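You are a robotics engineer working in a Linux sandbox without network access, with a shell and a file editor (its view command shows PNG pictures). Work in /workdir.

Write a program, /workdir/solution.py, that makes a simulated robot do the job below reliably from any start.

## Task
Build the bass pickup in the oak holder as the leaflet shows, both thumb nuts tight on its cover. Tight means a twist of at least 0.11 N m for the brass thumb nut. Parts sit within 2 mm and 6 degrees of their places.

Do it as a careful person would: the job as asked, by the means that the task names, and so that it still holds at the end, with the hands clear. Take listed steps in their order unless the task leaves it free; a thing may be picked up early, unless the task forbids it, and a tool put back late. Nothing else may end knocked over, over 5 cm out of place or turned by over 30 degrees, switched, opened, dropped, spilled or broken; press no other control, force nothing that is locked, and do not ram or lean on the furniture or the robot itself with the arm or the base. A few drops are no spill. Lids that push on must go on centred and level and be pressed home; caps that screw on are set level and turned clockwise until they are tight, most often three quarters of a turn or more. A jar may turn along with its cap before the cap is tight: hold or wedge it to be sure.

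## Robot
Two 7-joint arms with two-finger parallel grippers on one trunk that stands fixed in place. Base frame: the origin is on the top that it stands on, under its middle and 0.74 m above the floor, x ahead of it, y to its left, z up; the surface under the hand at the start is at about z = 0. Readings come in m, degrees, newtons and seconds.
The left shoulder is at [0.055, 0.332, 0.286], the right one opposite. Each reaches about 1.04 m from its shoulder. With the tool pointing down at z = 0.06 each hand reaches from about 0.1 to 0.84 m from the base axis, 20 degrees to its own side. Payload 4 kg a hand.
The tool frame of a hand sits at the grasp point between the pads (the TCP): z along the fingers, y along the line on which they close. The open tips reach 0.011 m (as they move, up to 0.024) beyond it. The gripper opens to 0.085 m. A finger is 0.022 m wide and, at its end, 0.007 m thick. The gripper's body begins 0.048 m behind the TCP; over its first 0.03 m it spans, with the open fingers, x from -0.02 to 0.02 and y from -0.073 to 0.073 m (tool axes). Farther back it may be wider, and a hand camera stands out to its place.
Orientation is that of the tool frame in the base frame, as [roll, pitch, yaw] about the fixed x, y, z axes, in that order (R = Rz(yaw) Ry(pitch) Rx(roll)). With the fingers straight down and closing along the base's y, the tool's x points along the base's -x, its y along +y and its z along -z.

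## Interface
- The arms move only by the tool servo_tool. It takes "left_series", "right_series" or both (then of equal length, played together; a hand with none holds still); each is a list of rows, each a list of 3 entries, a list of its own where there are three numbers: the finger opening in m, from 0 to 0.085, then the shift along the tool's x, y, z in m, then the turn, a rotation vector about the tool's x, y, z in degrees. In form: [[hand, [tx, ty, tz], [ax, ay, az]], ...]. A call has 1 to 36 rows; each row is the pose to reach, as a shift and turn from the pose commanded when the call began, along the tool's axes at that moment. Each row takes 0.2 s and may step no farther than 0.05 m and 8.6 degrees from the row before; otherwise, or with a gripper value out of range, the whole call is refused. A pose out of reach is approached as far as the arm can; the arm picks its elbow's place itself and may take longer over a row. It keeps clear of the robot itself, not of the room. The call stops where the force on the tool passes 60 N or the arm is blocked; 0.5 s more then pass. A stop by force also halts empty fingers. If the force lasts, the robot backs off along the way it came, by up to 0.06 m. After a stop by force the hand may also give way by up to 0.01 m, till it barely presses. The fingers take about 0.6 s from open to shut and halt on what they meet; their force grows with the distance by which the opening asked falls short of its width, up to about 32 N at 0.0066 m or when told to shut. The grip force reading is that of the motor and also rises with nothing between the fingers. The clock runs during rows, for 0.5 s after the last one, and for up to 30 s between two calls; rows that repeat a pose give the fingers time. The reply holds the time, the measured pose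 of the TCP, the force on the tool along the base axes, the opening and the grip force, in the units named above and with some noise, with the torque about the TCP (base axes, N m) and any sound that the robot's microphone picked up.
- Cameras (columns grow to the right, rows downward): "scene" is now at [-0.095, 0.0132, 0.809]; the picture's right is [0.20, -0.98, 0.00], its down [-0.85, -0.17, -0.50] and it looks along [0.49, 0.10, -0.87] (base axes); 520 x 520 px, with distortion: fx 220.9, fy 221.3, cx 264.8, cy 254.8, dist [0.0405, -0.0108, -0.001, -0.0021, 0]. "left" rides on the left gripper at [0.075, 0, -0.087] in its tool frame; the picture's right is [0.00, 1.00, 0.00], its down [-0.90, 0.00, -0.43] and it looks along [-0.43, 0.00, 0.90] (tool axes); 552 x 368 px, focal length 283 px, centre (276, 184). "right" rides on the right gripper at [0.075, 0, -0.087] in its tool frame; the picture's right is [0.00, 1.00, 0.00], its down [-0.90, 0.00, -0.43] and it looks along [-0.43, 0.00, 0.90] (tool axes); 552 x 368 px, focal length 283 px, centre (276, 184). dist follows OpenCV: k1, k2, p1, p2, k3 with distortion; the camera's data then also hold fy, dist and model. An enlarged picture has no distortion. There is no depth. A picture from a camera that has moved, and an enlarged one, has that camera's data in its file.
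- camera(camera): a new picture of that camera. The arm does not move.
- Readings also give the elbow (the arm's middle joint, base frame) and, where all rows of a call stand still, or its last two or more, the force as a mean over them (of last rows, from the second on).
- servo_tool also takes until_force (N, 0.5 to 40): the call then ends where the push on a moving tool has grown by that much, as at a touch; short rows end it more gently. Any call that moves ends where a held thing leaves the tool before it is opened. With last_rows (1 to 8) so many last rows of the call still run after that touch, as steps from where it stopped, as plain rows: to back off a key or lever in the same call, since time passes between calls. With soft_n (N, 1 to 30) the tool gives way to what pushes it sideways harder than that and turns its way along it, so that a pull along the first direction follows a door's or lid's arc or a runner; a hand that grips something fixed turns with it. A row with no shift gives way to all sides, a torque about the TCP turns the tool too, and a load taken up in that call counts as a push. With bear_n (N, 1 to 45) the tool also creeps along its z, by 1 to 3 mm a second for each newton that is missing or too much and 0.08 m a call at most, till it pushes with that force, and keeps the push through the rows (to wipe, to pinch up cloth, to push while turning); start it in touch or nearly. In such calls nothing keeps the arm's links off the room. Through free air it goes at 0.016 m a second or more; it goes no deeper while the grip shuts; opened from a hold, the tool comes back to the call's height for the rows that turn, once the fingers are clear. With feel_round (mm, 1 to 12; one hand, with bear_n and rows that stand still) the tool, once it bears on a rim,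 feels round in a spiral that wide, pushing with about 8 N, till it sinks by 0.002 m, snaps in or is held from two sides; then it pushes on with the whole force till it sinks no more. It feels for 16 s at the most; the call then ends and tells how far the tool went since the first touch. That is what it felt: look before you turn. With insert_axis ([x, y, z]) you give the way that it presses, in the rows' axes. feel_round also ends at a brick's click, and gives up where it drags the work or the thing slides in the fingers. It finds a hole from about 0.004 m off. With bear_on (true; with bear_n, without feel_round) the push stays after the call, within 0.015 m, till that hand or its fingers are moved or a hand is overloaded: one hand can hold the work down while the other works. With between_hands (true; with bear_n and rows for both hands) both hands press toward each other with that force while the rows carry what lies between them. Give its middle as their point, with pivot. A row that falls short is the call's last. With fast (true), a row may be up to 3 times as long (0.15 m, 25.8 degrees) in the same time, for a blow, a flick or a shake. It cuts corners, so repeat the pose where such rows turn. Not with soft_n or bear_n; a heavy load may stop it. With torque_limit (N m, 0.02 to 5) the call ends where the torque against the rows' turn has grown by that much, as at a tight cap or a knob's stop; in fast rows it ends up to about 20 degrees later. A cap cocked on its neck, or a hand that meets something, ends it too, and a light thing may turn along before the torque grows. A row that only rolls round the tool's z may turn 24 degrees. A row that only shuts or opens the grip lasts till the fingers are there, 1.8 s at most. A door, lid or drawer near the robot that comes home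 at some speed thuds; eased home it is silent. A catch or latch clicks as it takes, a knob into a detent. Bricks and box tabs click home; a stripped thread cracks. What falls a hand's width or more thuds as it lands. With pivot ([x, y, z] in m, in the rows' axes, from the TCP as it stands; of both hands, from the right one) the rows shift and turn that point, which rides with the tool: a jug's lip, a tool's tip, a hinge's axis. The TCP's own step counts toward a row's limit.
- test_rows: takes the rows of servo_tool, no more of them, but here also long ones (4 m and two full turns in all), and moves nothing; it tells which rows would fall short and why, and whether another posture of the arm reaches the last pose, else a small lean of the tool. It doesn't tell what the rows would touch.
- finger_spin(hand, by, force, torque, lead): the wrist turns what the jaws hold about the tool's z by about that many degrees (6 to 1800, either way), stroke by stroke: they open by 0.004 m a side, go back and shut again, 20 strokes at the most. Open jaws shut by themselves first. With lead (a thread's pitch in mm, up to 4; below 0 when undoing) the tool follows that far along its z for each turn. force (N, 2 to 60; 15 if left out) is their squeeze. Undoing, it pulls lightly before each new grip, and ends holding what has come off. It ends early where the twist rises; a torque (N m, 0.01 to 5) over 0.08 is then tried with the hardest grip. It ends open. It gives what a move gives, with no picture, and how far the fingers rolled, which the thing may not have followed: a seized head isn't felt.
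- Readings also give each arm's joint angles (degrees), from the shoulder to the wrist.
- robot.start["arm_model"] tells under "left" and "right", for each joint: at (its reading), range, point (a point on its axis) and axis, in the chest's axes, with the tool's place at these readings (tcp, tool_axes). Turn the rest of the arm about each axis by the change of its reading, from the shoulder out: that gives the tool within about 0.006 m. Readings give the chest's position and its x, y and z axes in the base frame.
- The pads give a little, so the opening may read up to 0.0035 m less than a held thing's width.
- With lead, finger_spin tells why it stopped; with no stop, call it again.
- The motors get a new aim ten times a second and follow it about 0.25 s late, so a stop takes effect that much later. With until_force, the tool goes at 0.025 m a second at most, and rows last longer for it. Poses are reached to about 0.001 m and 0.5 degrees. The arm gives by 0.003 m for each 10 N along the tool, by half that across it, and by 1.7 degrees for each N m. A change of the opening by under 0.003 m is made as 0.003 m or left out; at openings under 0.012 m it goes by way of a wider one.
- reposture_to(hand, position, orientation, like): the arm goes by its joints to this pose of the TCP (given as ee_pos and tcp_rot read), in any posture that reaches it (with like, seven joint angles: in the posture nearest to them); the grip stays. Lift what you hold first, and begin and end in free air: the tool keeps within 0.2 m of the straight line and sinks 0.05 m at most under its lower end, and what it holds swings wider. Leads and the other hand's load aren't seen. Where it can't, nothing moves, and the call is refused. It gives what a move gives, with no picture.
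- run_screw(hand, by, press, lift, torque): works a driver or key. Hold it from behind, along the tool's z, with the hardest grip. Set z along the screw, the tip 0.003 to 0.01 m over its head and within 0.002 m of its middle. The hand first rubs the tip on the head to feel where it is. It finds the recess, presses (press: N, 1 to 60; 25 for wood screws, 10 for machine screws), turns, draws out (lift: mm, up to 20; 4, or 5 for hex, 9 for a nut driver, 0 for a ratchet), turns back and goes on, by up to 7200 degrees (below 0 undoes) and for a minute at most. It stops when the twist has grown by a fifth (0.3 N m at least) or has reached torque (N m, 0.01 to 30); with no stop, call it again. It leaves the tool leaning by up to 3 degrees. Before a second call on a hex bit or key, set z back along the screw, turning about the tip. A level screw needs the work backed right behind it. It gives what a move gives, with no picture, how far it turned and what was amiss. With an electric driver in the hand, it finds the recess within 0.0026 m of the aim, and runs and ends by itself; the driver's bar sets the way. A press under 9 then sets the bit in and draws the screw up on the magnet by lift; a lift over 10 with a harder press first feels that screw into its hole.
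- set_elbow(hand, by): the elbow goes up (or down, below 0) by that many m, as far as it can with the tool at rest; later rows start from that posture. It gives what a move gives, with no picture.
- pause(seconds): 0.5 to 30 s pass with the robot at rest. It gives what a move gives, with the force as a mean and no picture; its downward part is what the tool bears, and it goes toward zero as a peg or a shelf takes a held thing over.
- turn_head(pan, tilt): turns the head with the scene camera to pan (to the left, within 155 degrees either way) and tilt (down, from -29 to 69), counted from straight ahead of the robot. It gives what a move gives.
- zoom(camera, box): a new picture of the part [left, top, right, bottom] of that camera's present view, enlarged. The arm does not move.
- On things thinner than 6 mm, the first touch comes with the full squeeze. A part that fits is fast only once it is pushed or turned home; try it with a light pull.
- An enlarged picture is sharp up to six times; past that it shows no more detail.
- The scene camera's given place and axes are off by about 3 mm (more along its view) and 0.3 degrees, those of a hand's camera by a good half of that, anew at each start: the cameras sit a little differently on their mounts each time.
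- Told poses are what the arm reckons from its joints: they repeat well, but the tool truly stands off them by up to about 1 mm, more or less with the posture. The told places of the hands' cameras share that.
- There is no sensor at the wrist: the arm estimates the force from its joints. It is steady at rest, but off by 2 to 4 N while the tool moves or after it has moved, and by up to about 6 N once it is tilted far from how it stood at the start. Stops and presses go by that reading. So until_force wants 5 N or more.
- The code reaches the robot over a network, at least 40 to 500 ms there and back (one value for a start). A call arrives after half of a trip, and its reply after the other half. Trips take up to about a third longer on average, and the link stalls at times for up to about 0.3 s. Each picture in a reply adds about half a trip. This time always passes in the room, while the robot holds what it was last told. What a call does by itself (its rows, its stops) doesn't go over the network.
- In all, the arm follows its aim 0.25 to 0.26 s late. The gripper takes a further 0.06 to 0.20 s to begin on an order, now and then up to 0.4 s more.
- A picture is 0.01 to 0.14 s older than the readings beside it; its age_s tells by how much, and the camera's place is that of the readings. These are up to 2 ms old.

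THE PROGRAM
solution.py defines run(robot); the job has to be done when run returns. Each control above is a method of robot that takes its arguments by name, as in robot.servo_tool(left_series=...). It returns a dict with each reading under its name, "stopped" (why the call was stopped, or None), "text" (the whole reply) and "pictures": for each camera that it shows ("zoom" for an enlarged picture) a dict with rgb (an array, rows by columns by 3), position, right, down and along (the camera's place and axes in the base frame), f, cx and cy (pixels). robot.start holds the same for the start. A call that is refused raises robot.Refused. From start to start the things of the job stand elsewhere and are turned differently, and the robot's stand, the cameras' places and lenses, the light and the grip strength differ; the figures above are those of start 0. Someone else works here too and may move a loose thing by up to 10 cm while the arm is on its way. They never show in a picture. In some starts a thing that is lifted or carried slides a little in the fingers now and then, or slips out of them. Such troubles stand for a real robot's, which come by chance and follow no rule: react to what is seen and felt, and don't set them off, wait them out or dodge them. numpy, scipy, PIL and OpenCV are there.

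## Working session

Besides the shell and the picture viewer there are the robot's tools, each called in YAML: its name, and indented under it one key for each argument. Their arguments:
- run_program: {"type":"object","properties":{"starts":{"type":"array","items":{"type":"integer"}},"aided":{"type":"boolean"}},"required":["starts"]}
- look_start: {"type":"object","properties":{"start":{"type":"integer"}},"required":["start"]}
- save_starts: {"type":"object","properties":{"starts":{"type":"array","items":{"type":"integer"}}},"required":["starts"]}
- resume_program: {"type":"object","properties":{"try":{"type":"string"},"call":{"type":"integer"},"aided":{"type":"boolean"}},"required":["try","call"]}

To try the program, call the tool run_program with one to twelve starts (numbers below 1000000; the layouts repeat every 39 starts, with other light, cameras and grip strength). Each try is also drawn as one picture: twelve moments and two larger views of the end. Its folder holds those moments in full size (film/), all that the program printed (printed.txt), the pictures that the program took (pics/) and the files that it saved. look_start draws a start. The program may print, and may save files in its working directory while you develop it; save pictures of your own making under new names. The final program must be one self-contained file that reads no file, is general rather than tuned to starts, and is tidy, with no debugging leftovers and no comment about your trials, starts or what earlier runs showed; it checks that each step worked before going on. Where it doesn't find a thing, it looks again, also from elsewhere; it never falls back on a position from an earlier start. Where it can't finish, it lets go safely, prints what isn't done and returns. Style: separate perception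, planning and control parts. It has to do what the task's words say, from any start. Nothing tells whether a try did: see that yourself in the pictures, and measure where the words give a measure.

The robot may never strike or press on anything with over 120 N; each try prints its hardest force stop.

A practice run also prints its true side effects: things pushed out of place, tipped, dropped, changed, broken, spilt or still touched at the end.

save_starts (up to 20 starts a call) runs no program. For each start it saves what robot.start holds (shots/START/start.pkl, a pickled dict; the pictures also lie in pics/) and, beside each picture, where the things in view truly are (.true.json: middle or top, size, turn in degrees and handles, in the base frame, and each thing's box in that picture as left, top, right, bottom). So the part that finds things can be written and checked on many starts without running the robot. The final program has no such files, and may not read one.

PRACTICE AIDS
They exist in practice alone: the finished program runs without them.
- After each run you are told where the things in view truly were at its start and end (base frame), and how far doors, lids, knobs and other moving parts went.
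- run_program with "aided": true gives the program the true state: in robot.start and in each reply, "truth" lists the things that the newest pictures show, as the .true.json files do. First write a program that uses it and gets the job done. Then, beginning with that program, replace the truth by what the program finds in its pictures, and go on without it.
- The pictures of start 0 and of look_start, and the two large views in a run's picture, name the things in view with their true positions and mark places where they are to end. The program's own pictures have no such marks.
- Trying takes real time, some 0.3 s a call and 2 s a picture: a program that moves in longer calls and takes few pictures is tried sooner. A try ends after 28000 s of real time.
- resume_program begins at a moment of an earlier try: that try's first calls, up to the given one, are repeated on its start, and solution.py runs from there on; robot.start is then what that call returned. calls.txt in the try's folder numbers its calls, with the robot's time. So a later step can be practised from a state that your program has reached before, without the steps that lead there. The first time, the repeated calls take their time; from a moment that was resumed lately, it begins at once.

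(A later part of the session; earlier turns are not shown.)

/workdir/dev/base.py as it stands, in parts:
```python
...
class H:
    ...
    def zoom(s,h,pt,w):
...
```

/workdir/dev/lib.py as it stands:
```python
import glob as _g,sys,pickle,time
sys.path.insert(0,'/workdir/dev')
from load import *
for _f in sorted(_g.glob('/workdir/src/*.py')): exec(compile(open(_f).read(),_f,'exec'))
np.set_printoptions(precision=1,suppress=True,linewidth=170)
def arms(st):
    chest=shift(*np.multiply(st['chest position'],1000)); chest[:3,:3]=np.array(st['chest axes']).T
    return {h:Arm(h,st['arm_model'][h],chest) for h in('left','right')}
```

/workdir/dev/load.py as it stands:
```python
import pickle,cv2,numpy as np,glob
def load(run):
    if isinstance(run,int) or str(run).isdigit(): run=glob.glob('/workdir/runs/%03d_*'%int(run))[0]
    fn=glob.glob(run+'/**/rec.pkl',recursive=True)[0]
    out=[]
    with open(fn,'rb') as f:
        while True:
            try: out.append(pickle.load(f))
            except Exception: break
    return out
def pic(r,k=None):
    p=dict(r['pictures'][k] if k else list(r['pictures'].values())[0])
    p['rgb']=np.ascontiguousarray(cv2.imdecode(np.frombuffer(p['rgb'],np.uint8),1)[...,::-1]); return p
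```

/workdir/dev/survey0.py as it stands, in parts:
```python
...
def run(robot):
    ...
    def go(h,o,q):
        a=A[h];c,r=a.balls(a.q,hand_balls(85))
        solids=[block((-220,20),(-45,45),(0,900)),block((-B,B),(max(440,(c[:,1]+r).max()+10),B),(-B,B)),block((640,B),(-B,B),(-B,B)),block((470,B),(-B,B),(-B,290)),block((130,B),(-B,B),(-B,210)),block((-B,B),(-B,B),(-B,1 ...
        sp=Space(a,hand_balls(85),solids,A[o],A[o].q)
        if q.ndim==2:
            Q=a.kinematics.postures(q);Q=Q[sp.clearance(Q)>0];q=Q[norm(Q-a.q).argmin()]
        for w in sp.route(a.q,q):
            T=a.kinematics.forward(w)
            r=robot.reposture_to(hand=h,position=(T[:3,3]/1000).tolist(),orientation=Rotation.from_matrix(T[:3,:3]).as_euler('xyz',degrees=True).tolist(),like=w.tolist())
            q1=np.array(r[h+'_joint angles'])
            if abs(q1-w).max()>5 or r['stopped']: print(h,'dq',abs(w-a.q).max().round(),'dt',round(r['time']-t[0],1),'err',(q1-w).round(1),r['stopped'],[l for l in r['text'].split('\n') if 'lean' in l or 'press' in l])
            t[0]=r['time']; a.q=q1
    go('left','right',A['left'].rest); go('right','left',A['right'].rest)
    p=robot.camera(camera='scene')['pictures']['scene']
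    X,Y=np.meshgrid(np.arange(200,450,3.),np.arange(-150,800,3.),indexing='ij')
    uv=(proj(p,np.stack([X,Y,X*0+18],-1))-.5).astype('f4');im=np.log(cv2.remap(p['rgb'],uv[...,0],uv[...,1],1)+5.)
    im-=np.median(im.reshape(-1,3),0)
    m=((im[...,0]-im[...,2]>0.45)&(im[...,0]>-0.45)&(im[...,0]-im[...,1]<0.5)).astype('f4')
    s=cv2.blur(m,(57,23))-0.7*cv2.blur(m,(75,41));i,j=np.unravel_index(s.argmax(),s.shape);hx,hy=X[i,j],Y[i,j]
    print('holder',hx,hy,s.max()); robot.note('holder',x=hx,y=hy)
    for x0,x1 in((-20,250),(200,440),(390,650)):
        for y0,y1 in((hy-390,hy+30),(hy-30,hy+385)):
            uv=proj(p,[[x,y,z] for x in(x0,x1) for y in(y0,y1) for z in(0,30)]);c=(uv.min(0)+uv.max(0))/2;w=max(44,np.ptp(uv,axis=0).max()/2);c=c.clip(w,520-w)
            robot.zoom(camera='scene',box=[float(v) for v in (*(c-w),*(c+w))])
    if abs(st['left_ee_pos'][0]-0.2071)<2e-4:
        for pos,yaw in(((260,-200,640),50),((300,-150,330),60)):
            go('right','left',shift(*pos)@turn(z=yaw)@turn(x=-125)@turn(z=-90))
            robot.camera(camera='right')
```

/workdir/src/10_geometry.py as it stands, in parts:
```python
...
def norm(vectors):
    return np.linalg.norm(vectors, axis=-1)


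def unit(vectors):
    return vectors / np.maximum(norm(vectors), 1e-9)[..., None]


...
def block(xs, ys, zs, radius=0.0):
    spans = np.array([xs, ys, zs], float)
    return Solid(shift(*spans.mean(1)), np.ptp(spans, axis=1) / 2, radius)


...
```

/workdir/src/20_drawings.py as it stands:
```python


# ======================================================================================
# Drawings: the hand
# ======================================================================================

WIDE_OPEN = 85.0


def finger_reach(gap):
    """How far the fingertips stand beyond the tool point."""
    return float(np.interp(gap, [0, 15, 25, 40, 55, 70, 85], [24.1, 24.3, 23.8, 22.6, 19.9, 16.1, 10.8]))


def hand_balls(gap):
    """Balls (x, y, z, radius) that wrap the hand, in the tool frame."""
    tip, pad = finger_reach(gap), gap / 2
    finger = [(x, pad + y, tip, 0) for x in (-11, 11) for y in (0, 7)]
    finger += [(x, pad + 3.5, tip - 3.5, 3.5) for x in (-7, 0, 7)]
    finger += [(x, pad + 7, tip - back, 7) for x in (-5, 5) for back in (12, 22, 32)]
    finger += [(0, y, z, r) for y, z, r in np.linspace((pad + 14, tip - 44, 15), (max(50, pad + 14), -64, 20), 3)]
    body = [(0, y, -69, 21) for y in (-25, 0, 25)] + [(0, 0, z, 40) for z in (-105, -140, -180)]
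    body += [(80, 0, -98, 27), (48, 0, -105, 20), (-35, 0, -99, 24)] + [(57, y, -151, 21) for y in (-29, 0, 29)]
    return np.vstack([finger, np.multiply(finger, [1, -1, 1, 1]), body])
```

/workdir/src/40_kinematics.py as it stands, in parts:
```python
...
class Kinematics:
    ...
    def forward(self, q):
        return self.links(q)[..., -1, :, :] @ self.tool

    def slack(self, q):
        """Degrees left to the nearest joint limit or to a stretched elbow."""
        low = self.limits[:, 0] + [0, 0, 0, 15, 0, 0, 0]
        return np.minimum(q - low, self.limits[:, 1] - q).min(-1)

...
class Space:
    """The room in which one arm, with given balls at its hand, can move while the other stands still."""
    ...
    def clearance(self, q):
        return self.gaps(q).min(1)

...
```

run_program:
  starts: [0,2,4,5,16,27]
  aided: true

```text
start 0: the program ran to its end; ended at 20 s after 11 calls; force stops 0; side effects: none; picture: runs/011_start0/film.png
truly, at the start (base frame, m): pickup base plate middle [0.435, 0.107, 0.019], turned -110.0 degrees; bar magnet middle [0.21, 0.035, 0.003], turned -63.0 degrees; wound coil middle [0.139, 0.186, 0.007], turned -84.0 degrees; bar magnet middle [0.535, -0.226, 0.003], turned 123.0 degrees; wound coil middle [0.541, 0.365, 0.007], turned -73.0 degrees; steel pole middle [0.353, 0.367, 0.01], turned 124.0 degrees; steel pole middle [0.229, -0.016, 0.005], turned -155.0 degrees; steel pole middle [0.407, 0.223, 0.01], turned 45.0 degrees; steel pole middle [0.224, 0.171, 0.01], turned 97.0 degrees; steel pole middle [0.469, -0.044, 0.01], turned -91.0 degrees; steel pole middle [0.394, 0.364, 0.01], turned -124.0 degrees; steel pole middle [0.329, 0.238, 0.01], turned 164.0 degrees; steel pole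 middle [0.239, 0.141, 0.01], turned 56.0 degrees; steel pole middle [0.173, 0.38, 0.01], turned -134.0 degrees; steel pole middle [0.373, 0.29, 0.01], turned 69.0 degrees; pickup cover middle [0.402, -0.153, 0.012], turned -40.0 degrees
truly, at the end (base frame, m): pickup base plate middle [0.435, 0.107, 0.019], turned -110.0 degrees; bar magnet middle [0.21, 0.035, 0.003], turned -63.0 degrees; wound coil middle [0.139, 0.186, 0.007], turned -84.0 degrees; bar magnet middle [0.535, -0.226, 0.003], turned 123.0 degrees; wound coil middle [0.541, 0.365, 0.007], turned -73.0 degrees; steel pole middle [0.353, 0.367, 0.01], turned 124.0 degrees; steel pole middle [0.229, -0.016, 0.005], turned -155.0 degrees; steel pole middle [0.407, 0.223, 0.01], turned 45.0 degrees; steel pole middle [0.224, 0.171, 0.01], turned 97.0 degrees; steel pole middle [0.469, -0.044, 0.01], turned -91.0 degrees; steel pole middle [0.394, 0.364, 0.01], turned -124.0 degrees; steel pole middle [0.329, 0.238, 0.01], turned 164.0 degrees; steel pole middle [0.239, 0.141, 0.01], turned 56.0 degrees; steel pole middle [0.173, 0.38, 0.01], turned -134.0 degrees; steel pole middle [0.373, 0.29, 0.01], turned 69.0 degrees; pickup cover middle [0.402, -0.153, 0.012], turned -40.0 degrees
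right dq 66.0 dt 4.3 err [ 6.7 -0.2  7.1  0.3 -0.8 -0.2  0.5] None []
holder 323.0 78.0 0.6764132
Traceback (most recent call last):
  File "solution.py", line 470, in run
    _run(REC)
    ~~~~^^^^^
  File "solution.py", line 436, in run
    go('right','left',shift(*pos)@turn(z=yaw)@turn(x=-125)@turn(z=-90))
    ~~^^^^^^^^^^^^^^^^^^^^^^^^^^^^^^^^^^^^^^^^^^^^^^^^^^^^^^^^^^^^^^^^^
  File "solution.py", line 415, in go
    Q=a.kinematics.postures(q);Q=Q[sp.clearance(Q)>0];q=Q[norm(Q-a.q).argmin()]
                                                          ~~~~~~~~~~~~~~~~~~^^
ValueError: attempt to get argmin of an empty sequence

real time 7 cpu 0

start 2: the program ran to its end; ended at 18 s after 11 calls; force stops 0; side effects: none; picture: runs/011_start2/film.png
truly, at the start (base frame, m): pickup base plate middle [0.436, -0.105, 0.019], turned 111.0 degrees; bar magnet middle [0.448, 0.124, 0.003], turned 164.0 degrees; wound coil middle [0.426, 0.051, 0.007], turned 156.0 degrees; bar magnet middle [0.48, -0.255, 0.003], turned 18.0 degrees; wound coil middle [0.48, 0.373, 0.007], turned -138.0 degrees; steel pole middle [0.423, 0.253, 0.01], turned -176.0 degrees; steel pole middle [0.336, 0.315, 0.01], turned 94.0 degrees; steel pole middle [0.19, 0.232, 0.01], turned -170.0 degrees; steel pole middle [0.381, 0.188, 0.01], turned 85.0 degrees; steel pole middle [0.246, 0.101, 0.01], turned -161.0 degrees; steel pole middle [0.451, 0.142, 0.005], turned 162.0 degrees; steel pole middle [0.249, 0.07, 0.01], turned -102.0 degrees; steel pole middle [0.368, 0.327, 0.01], turned 39.0 degrees; steel pole middle [0.337, 0.219, 0.01], turned -156.0 degrees; pickup cover middle [0.245, -0.157, 0.012], turned -102.0 degrees; brass thumb nut middle [0.21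, 0.128, 0.006], turned 141.0 degrees
truly, at the end (base frame, m): pickup base plate middle [0.436, -0.105, 0.019], turned 111.0 degrees; bar magnet middle [0.448, 0.124, 0.003], turned 164.0 degrees; wound coil middle [0.426, 0.051, 0.007], turned 156.0 degrees; bar magnet middle [0.48, -0.255, 0.003], turned 18.0 degrees; wound coil middle [0.48, 0.373, 0.007], turned -138.0 degrees; steel pole middle [0.423, 0.253, 0.01], turned -176.0 degrees; steel pole middle [0.336, 0.315, 0.01], turned 94.0 degrees; steel pole middle [0.19, 0.232, 0.01], turned -170.0 degrees; steel pole middle [0.381, 0.188, 0.01], turned 85.0 degrees; steel pole middle [0.246, 0.101, 0.01], turned -161.0 degrees; steel pole middle [0.451, 0.142, 0.005], turned 162.0 degrees; steel pole middle [0.249, 0.07, 0.01], turned -102.0 degrees; steel pole middle [0.368, 0.327, 0.01], turned 39.0 degrees; steel pole middle [0.337, 0.219, 0.01], turned -156.0 degrees; pickup cover middle [0.245, -0.157, 0.012], turned -102.0 degrees; brass thumb nut middle [0.21, 0.128, 0.006], turned 141.0 degrees
holder 326.0 75.0 0.68491924
real time 7 cpu 1

start 4: the program ran to its end; ended at 22 s after 11 calls; force stops 0; side effects: none; picture: runs/011_start4/film.png
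truly, at the start (base frame, m): pickup base plate middle [0.181, 0.228, 0.019], turned -37.0 degrees; bar magnet middle [0.424, 0.31, 0.003], turned -120.0 degrees; wound coil middle [0.431, 0.497, 0.007], turned -175.0 degrees; bar magnet middle [0.542, 0.239, 0.003], turned -69.0 degrees; wound coil middle [0.375, 0.709, 0.007], turned -11.0 degrees; steel pole middle [0.333, 0.627, 0.01], turned 92.0 degrees; steel pole middle [0.463, 0.557, 0.01], turned -99.0 degrees; steel pole middle [0.259, 0.409, 0.01], turned -81.0 degrees; steel pole middle [0.365, 0.642, 0.01], turned 164.0 degrees; steel pole middle [0.412, 0.658, 0.01], turned 112.0 degrees; steel pole middle [0.399, 0.411, 0.01], turned -75.0 degrees; brass thumb nut middle [0.262, 0.461, 0.006], turned 141.0 degrees; brass thumb nut middle [0.263, 0.508, 0.006], turned -131.0 degrees; burnt valve middle [0.296, 0.049, 0.063], turned -105.0 degrees; burnt valve middle [0.296, -0.015, 0.063], turned -55.0 degrees; output valve middle [0.242, 0.049, 0.063], turned -62.0 degrees
truly, at the end (base frame, m): pickup base plate middle [0.181, 0.228, 0.019], turned -37.0 degrees; bar magnet middle [0.424, 0.31, 0.003], turned -120.0 degrees; wound coil middle [0.431, 0.497, 0.007], turned -175.0 degrees; bar magnet middle [0.542, 0.239, 0.003], turned -69.0 degrees; wound coil middle [0.375, 0.709, 0.007], turned -11.0 degrees; steel pole middle [0.333, 0.627, 0.01], turned 92.0 degrees; steel pole middle [0.237, 0.57, 0.01], turned -173.0 degrees; steel pole middle [0.463, 0.557, 0.01], turned -99.0 degrees; steel pole middle [0.259, 0.409, 0.01], turned -81.0 degrees; steel pole middle [0.365, 0.642, 0.01], turned 164.0 degrees; steel pole middle [0.412, 0.658, 0.01], turned 112.0 degrees; steel pole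 middle [0.399, 0.411, 0.01], turned -75.0 degrees; brass thumb nut middle [0.262, 0.461, 0.006], turned 141.0 degrees; brass thumb nut middle [0.263, 0.508, 0.006], turned -131.0 degrees
holder 332.0 474.0 0.6770639
real time 7 cpu 0

start 5: the program ran to its end; ended at 19 s after 12 calls; force stops 0; side effects: none; picture: runs/011_start5/film.png
truly, at the start (base frame, m): pickup base plate middle [0.219, -0.183, 0.019], turned 12.0 degrees; bar magnet middle [0.251, -0.069, 0.003], turned -108.0 degrees; wound coil middle [0.163, 0.13, 0.007], turned -104.0 degrees; bar magnet middle [0.45, 0.171, 0.003], turned -99.0 degrees; wound coil middle [0.392, 0.282, 0.007], turned 57.0 degrees; steel pole middle [0.433, 0.095, 0.01], turned 156.0 degrees; steel pole middle [0.482, 0.291, 0.01], turned 71.0 degrees; steel pole middle [0.211, 0.199, 0.01], turned 21.0 degrees; steel pole middle [0.148, 0.338, 0.01], turned -86.0 degrees; steel pole middle [0.395, 0.064, 0.01], turned -120.0 degrees; steel pole middle [0.243, 0.157, 0.01], turned -6.0 degrees; steel pole middle [0.169, 0.291, 0.01], turned 47.0 degrees; steel pole middle [0.136, 0.364, 0.01], turned -121.0 degrees; steel pole middle [0.214, 0.131, 0.01], turned 35.0 degrees; steel pole middle [0.397, 0.172, 0.01], turned -124.0 degrees; pickup cover middle [0.439, -0.116, 0.012], turned 58.0 degrees
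truly, at the end (base frame, m): pickup base plate middle [0.219, -0.183, 0.019], turned 12.0 degrees; bar magnet middle [0.251, -0.069, 0.003], turned -108.0 degrees; wound coil middle [0.163, 0.13, 0.007], turned -104.0 degrees; bar magnet middle [0.45, 0.171, 0.003], turned -99.0 degrees; wound coil middle [0.392, 0.282, 0.007], turned 57.0 degrees; steel pole middle [0.433, 0.095, 0.01], turned 156.0 degrees; steel pole middle [0.482, 0.291, 0.01], turned 71.0 degrees; steel pole middle [0.211, 0.199, 0.01], turned 21.0 degrees; steel pole middle [0.148, 0.338, 0.01], turned -86.0 degrees; steel pole middle [0.395, 0.064, 0.01], turned -120.0 degrees; steel pole middle [0.243, 0.157, 0.01], turned -6.0 degrees; steel pole middle [0.169, 0.291, 0.01], turned 47.0 degrees; steel pole middle [0.136, 0.364, 0.01], turned -121.0 degrees; steel pole middle [0.214, 0.131, 0.01], turned 35.0 degrees; steel pole middle [0.397, 0.172, 0.01], turned -124.0 degrees; pickup cover middle [0.439, -0.116, 0.012], turned 58.0 degrees
right dq 65.0 dt 4.1 err [ 5.8 -0.   6.3 -0.1 -0.6  0.2  0.6] None []
holder 332.0 69.0 0.681525
real time 8 cpu 1

start 16: the program ran to its end; ended at 19 s after 13 calls; force stops 0; side effects: none; picture: runs/011_start16/film.png
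truly, at the start (base frame, m): pickup base plate middle [0.145, -0.14, 0.019], turned -139.0 degrees; bar magnet middle [0.199, 0.136, 0.003], turned 19.0 degrees; wound coil middle [0.465, -0.051, 0.007], turned -64.0 degrees; bar magnet middle [0.395, 0.013, 0.003], turned -103.0 degrees; wound coil middle [0.448, 0.256, 0.007], turned -107.0 degrees; steel pole middle [0.275, 0.19, 0.01], turned 104.0 degrees; steel pole middle [0.399, 0.12, 0.01], turned -169.0 degrees; steel pole middle [0.324, 0.344, 0.01], turned 146.0 degrees; steel pole middle [0.354, 0.261, 0.01], turned 122.0 degrees; steel pole middle [0.418, 0.175, 0.01], turned 162.0 degrees; steel pole middle [0.376, 0.202, 0.01], turned 105.0 degrees; steel pole middle [0.496, 0.332, 0.01], turned 72.0 degrees; steel pole middle [0.252, 0.068, 0.01], turned -5.0 degrees; pickup cover middle [0.338, -0.147, 0.012], turned 92.0 degrees; brass thumb nut middle [0.368, 0.346, 0.006], turned 52.0 degrees; brass thumb nut middle [0.27, -0.065, 0.006], turned -29.0 degrees
truly, at the end (base frame, m): pickup base plate middle [0.145, -0.14, 0.019], turned -139.0 degrees; bar magnet middle [0.199, 0.136, 0.003], turned 19.0 degrees; wound coil middle [0.465, -0.051, 0.007], turned -64.0 degrees; bar magnet middle [0.395, 0.013, 0.003], turned -103.0 degrees; wound coil middle [0.448, 0.256, 0.007], turned -107.0 degrees; steel pole middle [0.275, 0.19, 0.01], turned 104.0 degrees; steel pole middle [0.399, 0.12, 0.01], turned -169.0 degrees; steel pole middle [0.324, 0.344, 0.01], turned 146.0 degrees; steel pole middle [0.354, 0.261, 0.01], turned 122.0 degrees; steel pole middle [0.418, 0.175, 0.01], turned 162.0 degrees; steel pole middle [0.376, 0.202, 0.01], turned 105.0 degrees; steel pole middle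 [0.496, 0.332, 0.01], turned 72.0 degrees; pickup cover middle [0.338, -0.147, 0.012], turned 92.0 degrees; brass thumb nut middle [0.368, 0.346, 0.006], turned 52.0 degrees
holder 332.0 75.0 0.6779506
real time 8 cpu 1

start 27: the program ran to its end; ended at 15 s after 12 calls; force stops 0; side effects: none; picture: runs/011_start27/film.png
truly, at the start (base frame, m): pickup base plate middle [0.21, 0.285, 0.019], turned 58.0 degrees; bar magnet middle [0.129, 0.674, 0.003], turned 105.0 degrees; wound coil middle [0.35, 0.842, 0.007], turned -94.0 degrees; bar magnet middle [0.436, 0.617, 0.003], turned 70.0 degrees; wound coil middle [0.424, 0.78, 0.007], turned -133.0 degrees; steel pole middle [0.404, 0.703, 0.01], turned 13.0 degrees; steel pole middle [0.223, 0.6, 0.01], turned 39.0 degrees; steel pole middle [0.4, 0.875, 0.01], turned -118.0 degrees; steel pole middle [0.065, 0.766, 0.01], turned -142.0 degrees; steel pole middle [0.146, 0.754, 0.01], turned 35.0 degrees; steel pole middle [0.259, 0.643, 0.01], turned 106.0 degrees; steel pole middle [0.137, 0.633, 0.016], turned -73.0 degrees; steel pole middle [0.339, 0.75, 0.01], turned -111.0 degrees; pickup cover middle [0.326, 0.369, 0.012], turned -97.0 degrees; brass thumb nut middle [0.406, 0.45, 0.006], turned -52.0 degrees; brass thumb nut middle [0.404, 0.406, 0.006], turned -21.0 degrees
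truly, at the end (base frame, m): pickup base plate middle [0.21, 0.285, 0.019], turned 58.0 degrees; bar magnet middle [0.129, 0.674, 0.003], turned 105.0 degrees; wound coil middle [0.35, 0.842, 0.007], turned -94.0 degrees; bar magnet middle [0.436, 0.617, 0.003], turned 70.0 degrees; wound coil middle [0.424, 0.78, 0.007], turned -133.0 degrees; steel pole middle [0.404, 0.703, 0.01], turned 13.0 degrees; steel pole middle [0.223, 0.6, 0.01], turned 39.0 degrees; steel pole middle [0.4, 0.875, 0.01], turned -118.0 degrees; steel pole middle [0.065, 0.766, 0.01], turned -142.0 degrees; steel pole middle [0.429, 0.529, 0.01], turned -123.0 degrees; steel pole middle [0.146, 0.754, 0.01], turned 35.0 degrees; steel pole middle [0.259, 0.643, 0.01], turned 106.0 degrees; steel pole middle [0.137, 0.633, 0.016], turned -73.0 degrees; steel pole middle [0.278, 0.606, 0.01], turned -157.0 degrees; steel pole middle [0.339, 0.75, 0.01], turned -111.0 degrees; pickup cover middle [0.326, 0.369, 0.012], turned -97.0 degrees
right dq 67.0 dt 4.1 err [ 7.4 -0.1  7.6 -0.1 -0.3  0.4  0.2] None []
holder 320.0 573.0 0.6791127
real time 7 cpu 1
```

```bash
cd /workdir; python3 - <<'E'
import cv2,glob,numpy as np
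fs=sorted(glob.glob('runs/011_start27/pics/*zoom.png'))
ims=[cv2.imread(f) for f in fs]
cv2.imwrite('/tmp/a.png',np.vstack([np.hstack([ims[5],ims[3],ims[1]]),np.hstack([ims[4],ims[2],ims[0]])]))
exec(open('/workdir/dev/lib.py').read())
for n,name,kw,r,t in load('/workdir/runs/011_start27'):
    if name in('zoom','camera'): print(kw,len(r['truth']),[t['name'][-5:] for t in r['truth']] if isinstance(r['truth'],list) else r['truth'].keys())
E
```

```text
{'camera': 'scene'} 16 ['plate', 'agnet', ' coil', 'agnet', ' coil', ' pole', ' pole', ' pole', ' pole', ' pole', ' pole', ' pole', ' pole', 'cover', 'b nut', 'b nut']
{'camera': 'scene', 'box': [192.23990900371382, 208.08400665419242, 313.9061854551917, 329.7502831056703]} 16 ['plate', 'agnet', ' coil', 'agnet', ' coil', ' pole', ' pole', ' pole', ' pole', ' pole', ' pole', ' pole', ' pole', ' pole', 'cover', 'b nut']
{'camera': 'scene', 'box': [149.4322141525489, 162.18584205190797, 253.07701972821633, 265.83064762757533]} 16 ['plate', 'agnet', ' coil', 'agnet', ' coil', ' pole', ' pole', ' pole', ' pole', ' pole', ' pole', ' pole', ' pole', ' pole', 'cover', 'b nut']
{'camera': 'scene', 'box': [235.22633715034775, 183.51698769807663, 345.81577691745065, 294.10642746517954]} 16 ['plate', 'agnet', ' coil', 'agnet', ' coil', ' pole', ' pole', ' pole', ' pole', ' pole', ' pole', ' pole', ' pole', ' pole', ' pole', 'cover']
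{'camera': 'scene', 'box': [190.65072064518063, 144.4817618805359, 284.1153765204302, 237.94641775578546]} 16 ['plate', 'agnet', ' coil', 'agnet', ' coil', ' pole', ' pole', ' pole', ' pole', ' pole', ' pole', ' pole', ' pole', ' pole', ' pole', 'cover']
{'camera': 'scene', 'box': [267.3952327714063, 159.32095533051717, 376.78711162127513, 268.71283418038604]} 16 ['plate', 'agnet', ' coil', 'agnet', ' coil', ' pole', ' pole', ' pole', ' pole', ' pole', ' pole', ' pole', ' pole', ' pole', 'cover', 'b nut']
{'camera': 'scene', 'box': [221.9244569970989, 125.4714392285892, 314.88602692093684, 218.43300915242713]} 16 ['plate', 'agnet', ' coil', 'agnet', ' coil', ' pole', ' pole', ' pole', ' pole', ' pole', ' pole', ' pole', ' pole', ' pole', ' pole', 'cover']
```

View /tmp/a.png

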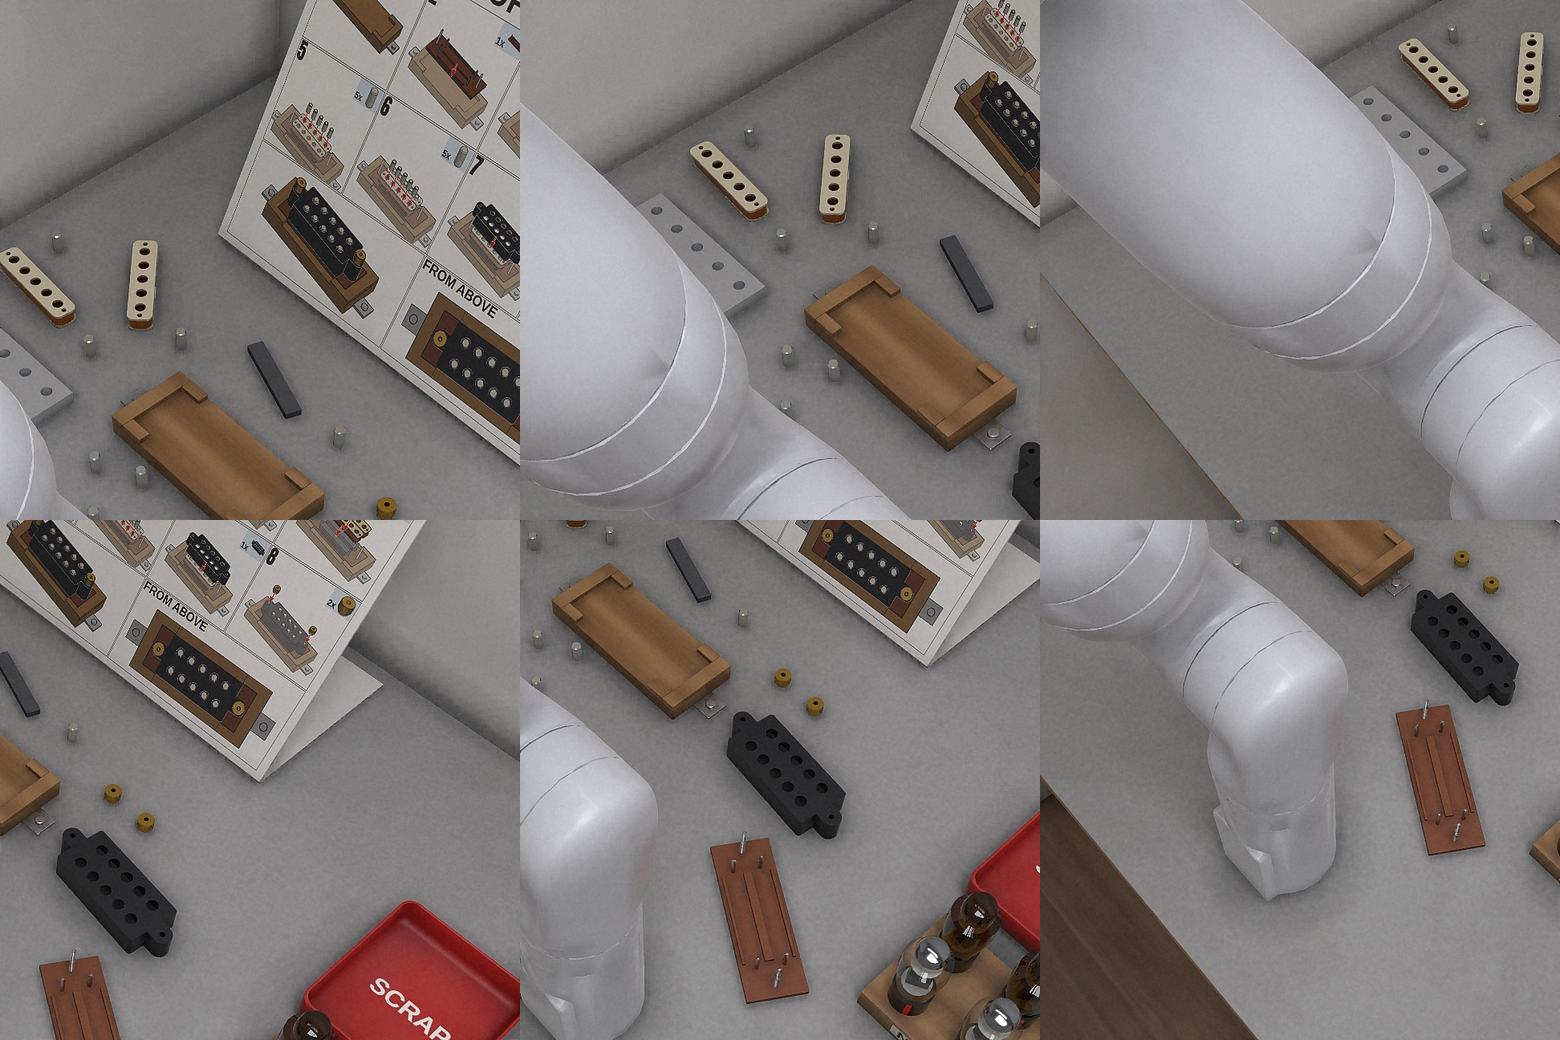

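```bash
cd /workdir; python3 - <<'E'
s=open('dev/survey0.py').read()
i=s.index("    if abs(st['left_ee_pos'][0]-0.2071)")
s=s[:i]+'''    if abs(st['left_ee_pos'][0]-0.3057)<2e-4:
        a=A['right'];rng=np.random.default_rng(0)
        solids=[block((-220,20),(-45,45),(0,900)),block((600,B),(-B,B),(-B,B)),block((130,B),(-B,B),(-B,290)),block((-B,B),(-B,B),(-B,100)),block((-B,B),(-B,B),(1200,B))]
        sp=Space(a,hand_balls(85),solids,A['left'],A['left'].q)
        Q=rng.uniform(*a.kinematics.limits.T,(60000,7));Q=Q[a.kinematics.slack(Q)>8];T=a.kinematics.forward(Q)
        for tg in((-60,0,750),(0,0,150)):
            c=T[:,:3,3]+T[:,:3,:3]@[75,0,-87];d=T[:,:3,:3]@[-.43,0,.9];v=tg-c
            ok=((unit(v)*d).sum(1)>.96)&(norm(v)>280)&(norm(v)<650)&(unit(v)[:,1]>.75)
            q=Q[ok];q=q[sp.clearance(q)>5];go('right','left',q[norm(q-a.q).argmin()]);robot.camera(camera='right')
        go('right','left',a.rest)
    robot.turn_head(pan=0,tilt=-25)
'''
s=s.replace("abs(q1-w).max()>5","abs(q1-w).max()>10").replace("print('holder',hx,hy,s.max()); ","")
open('dev/survey0.py','w').write(s)
E
cat src/10_geometry.py src/20_drawings.py src/40_kinematics.py dev/survey0.py dev/rec.py > solution.py
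```

```text
(no output)
```

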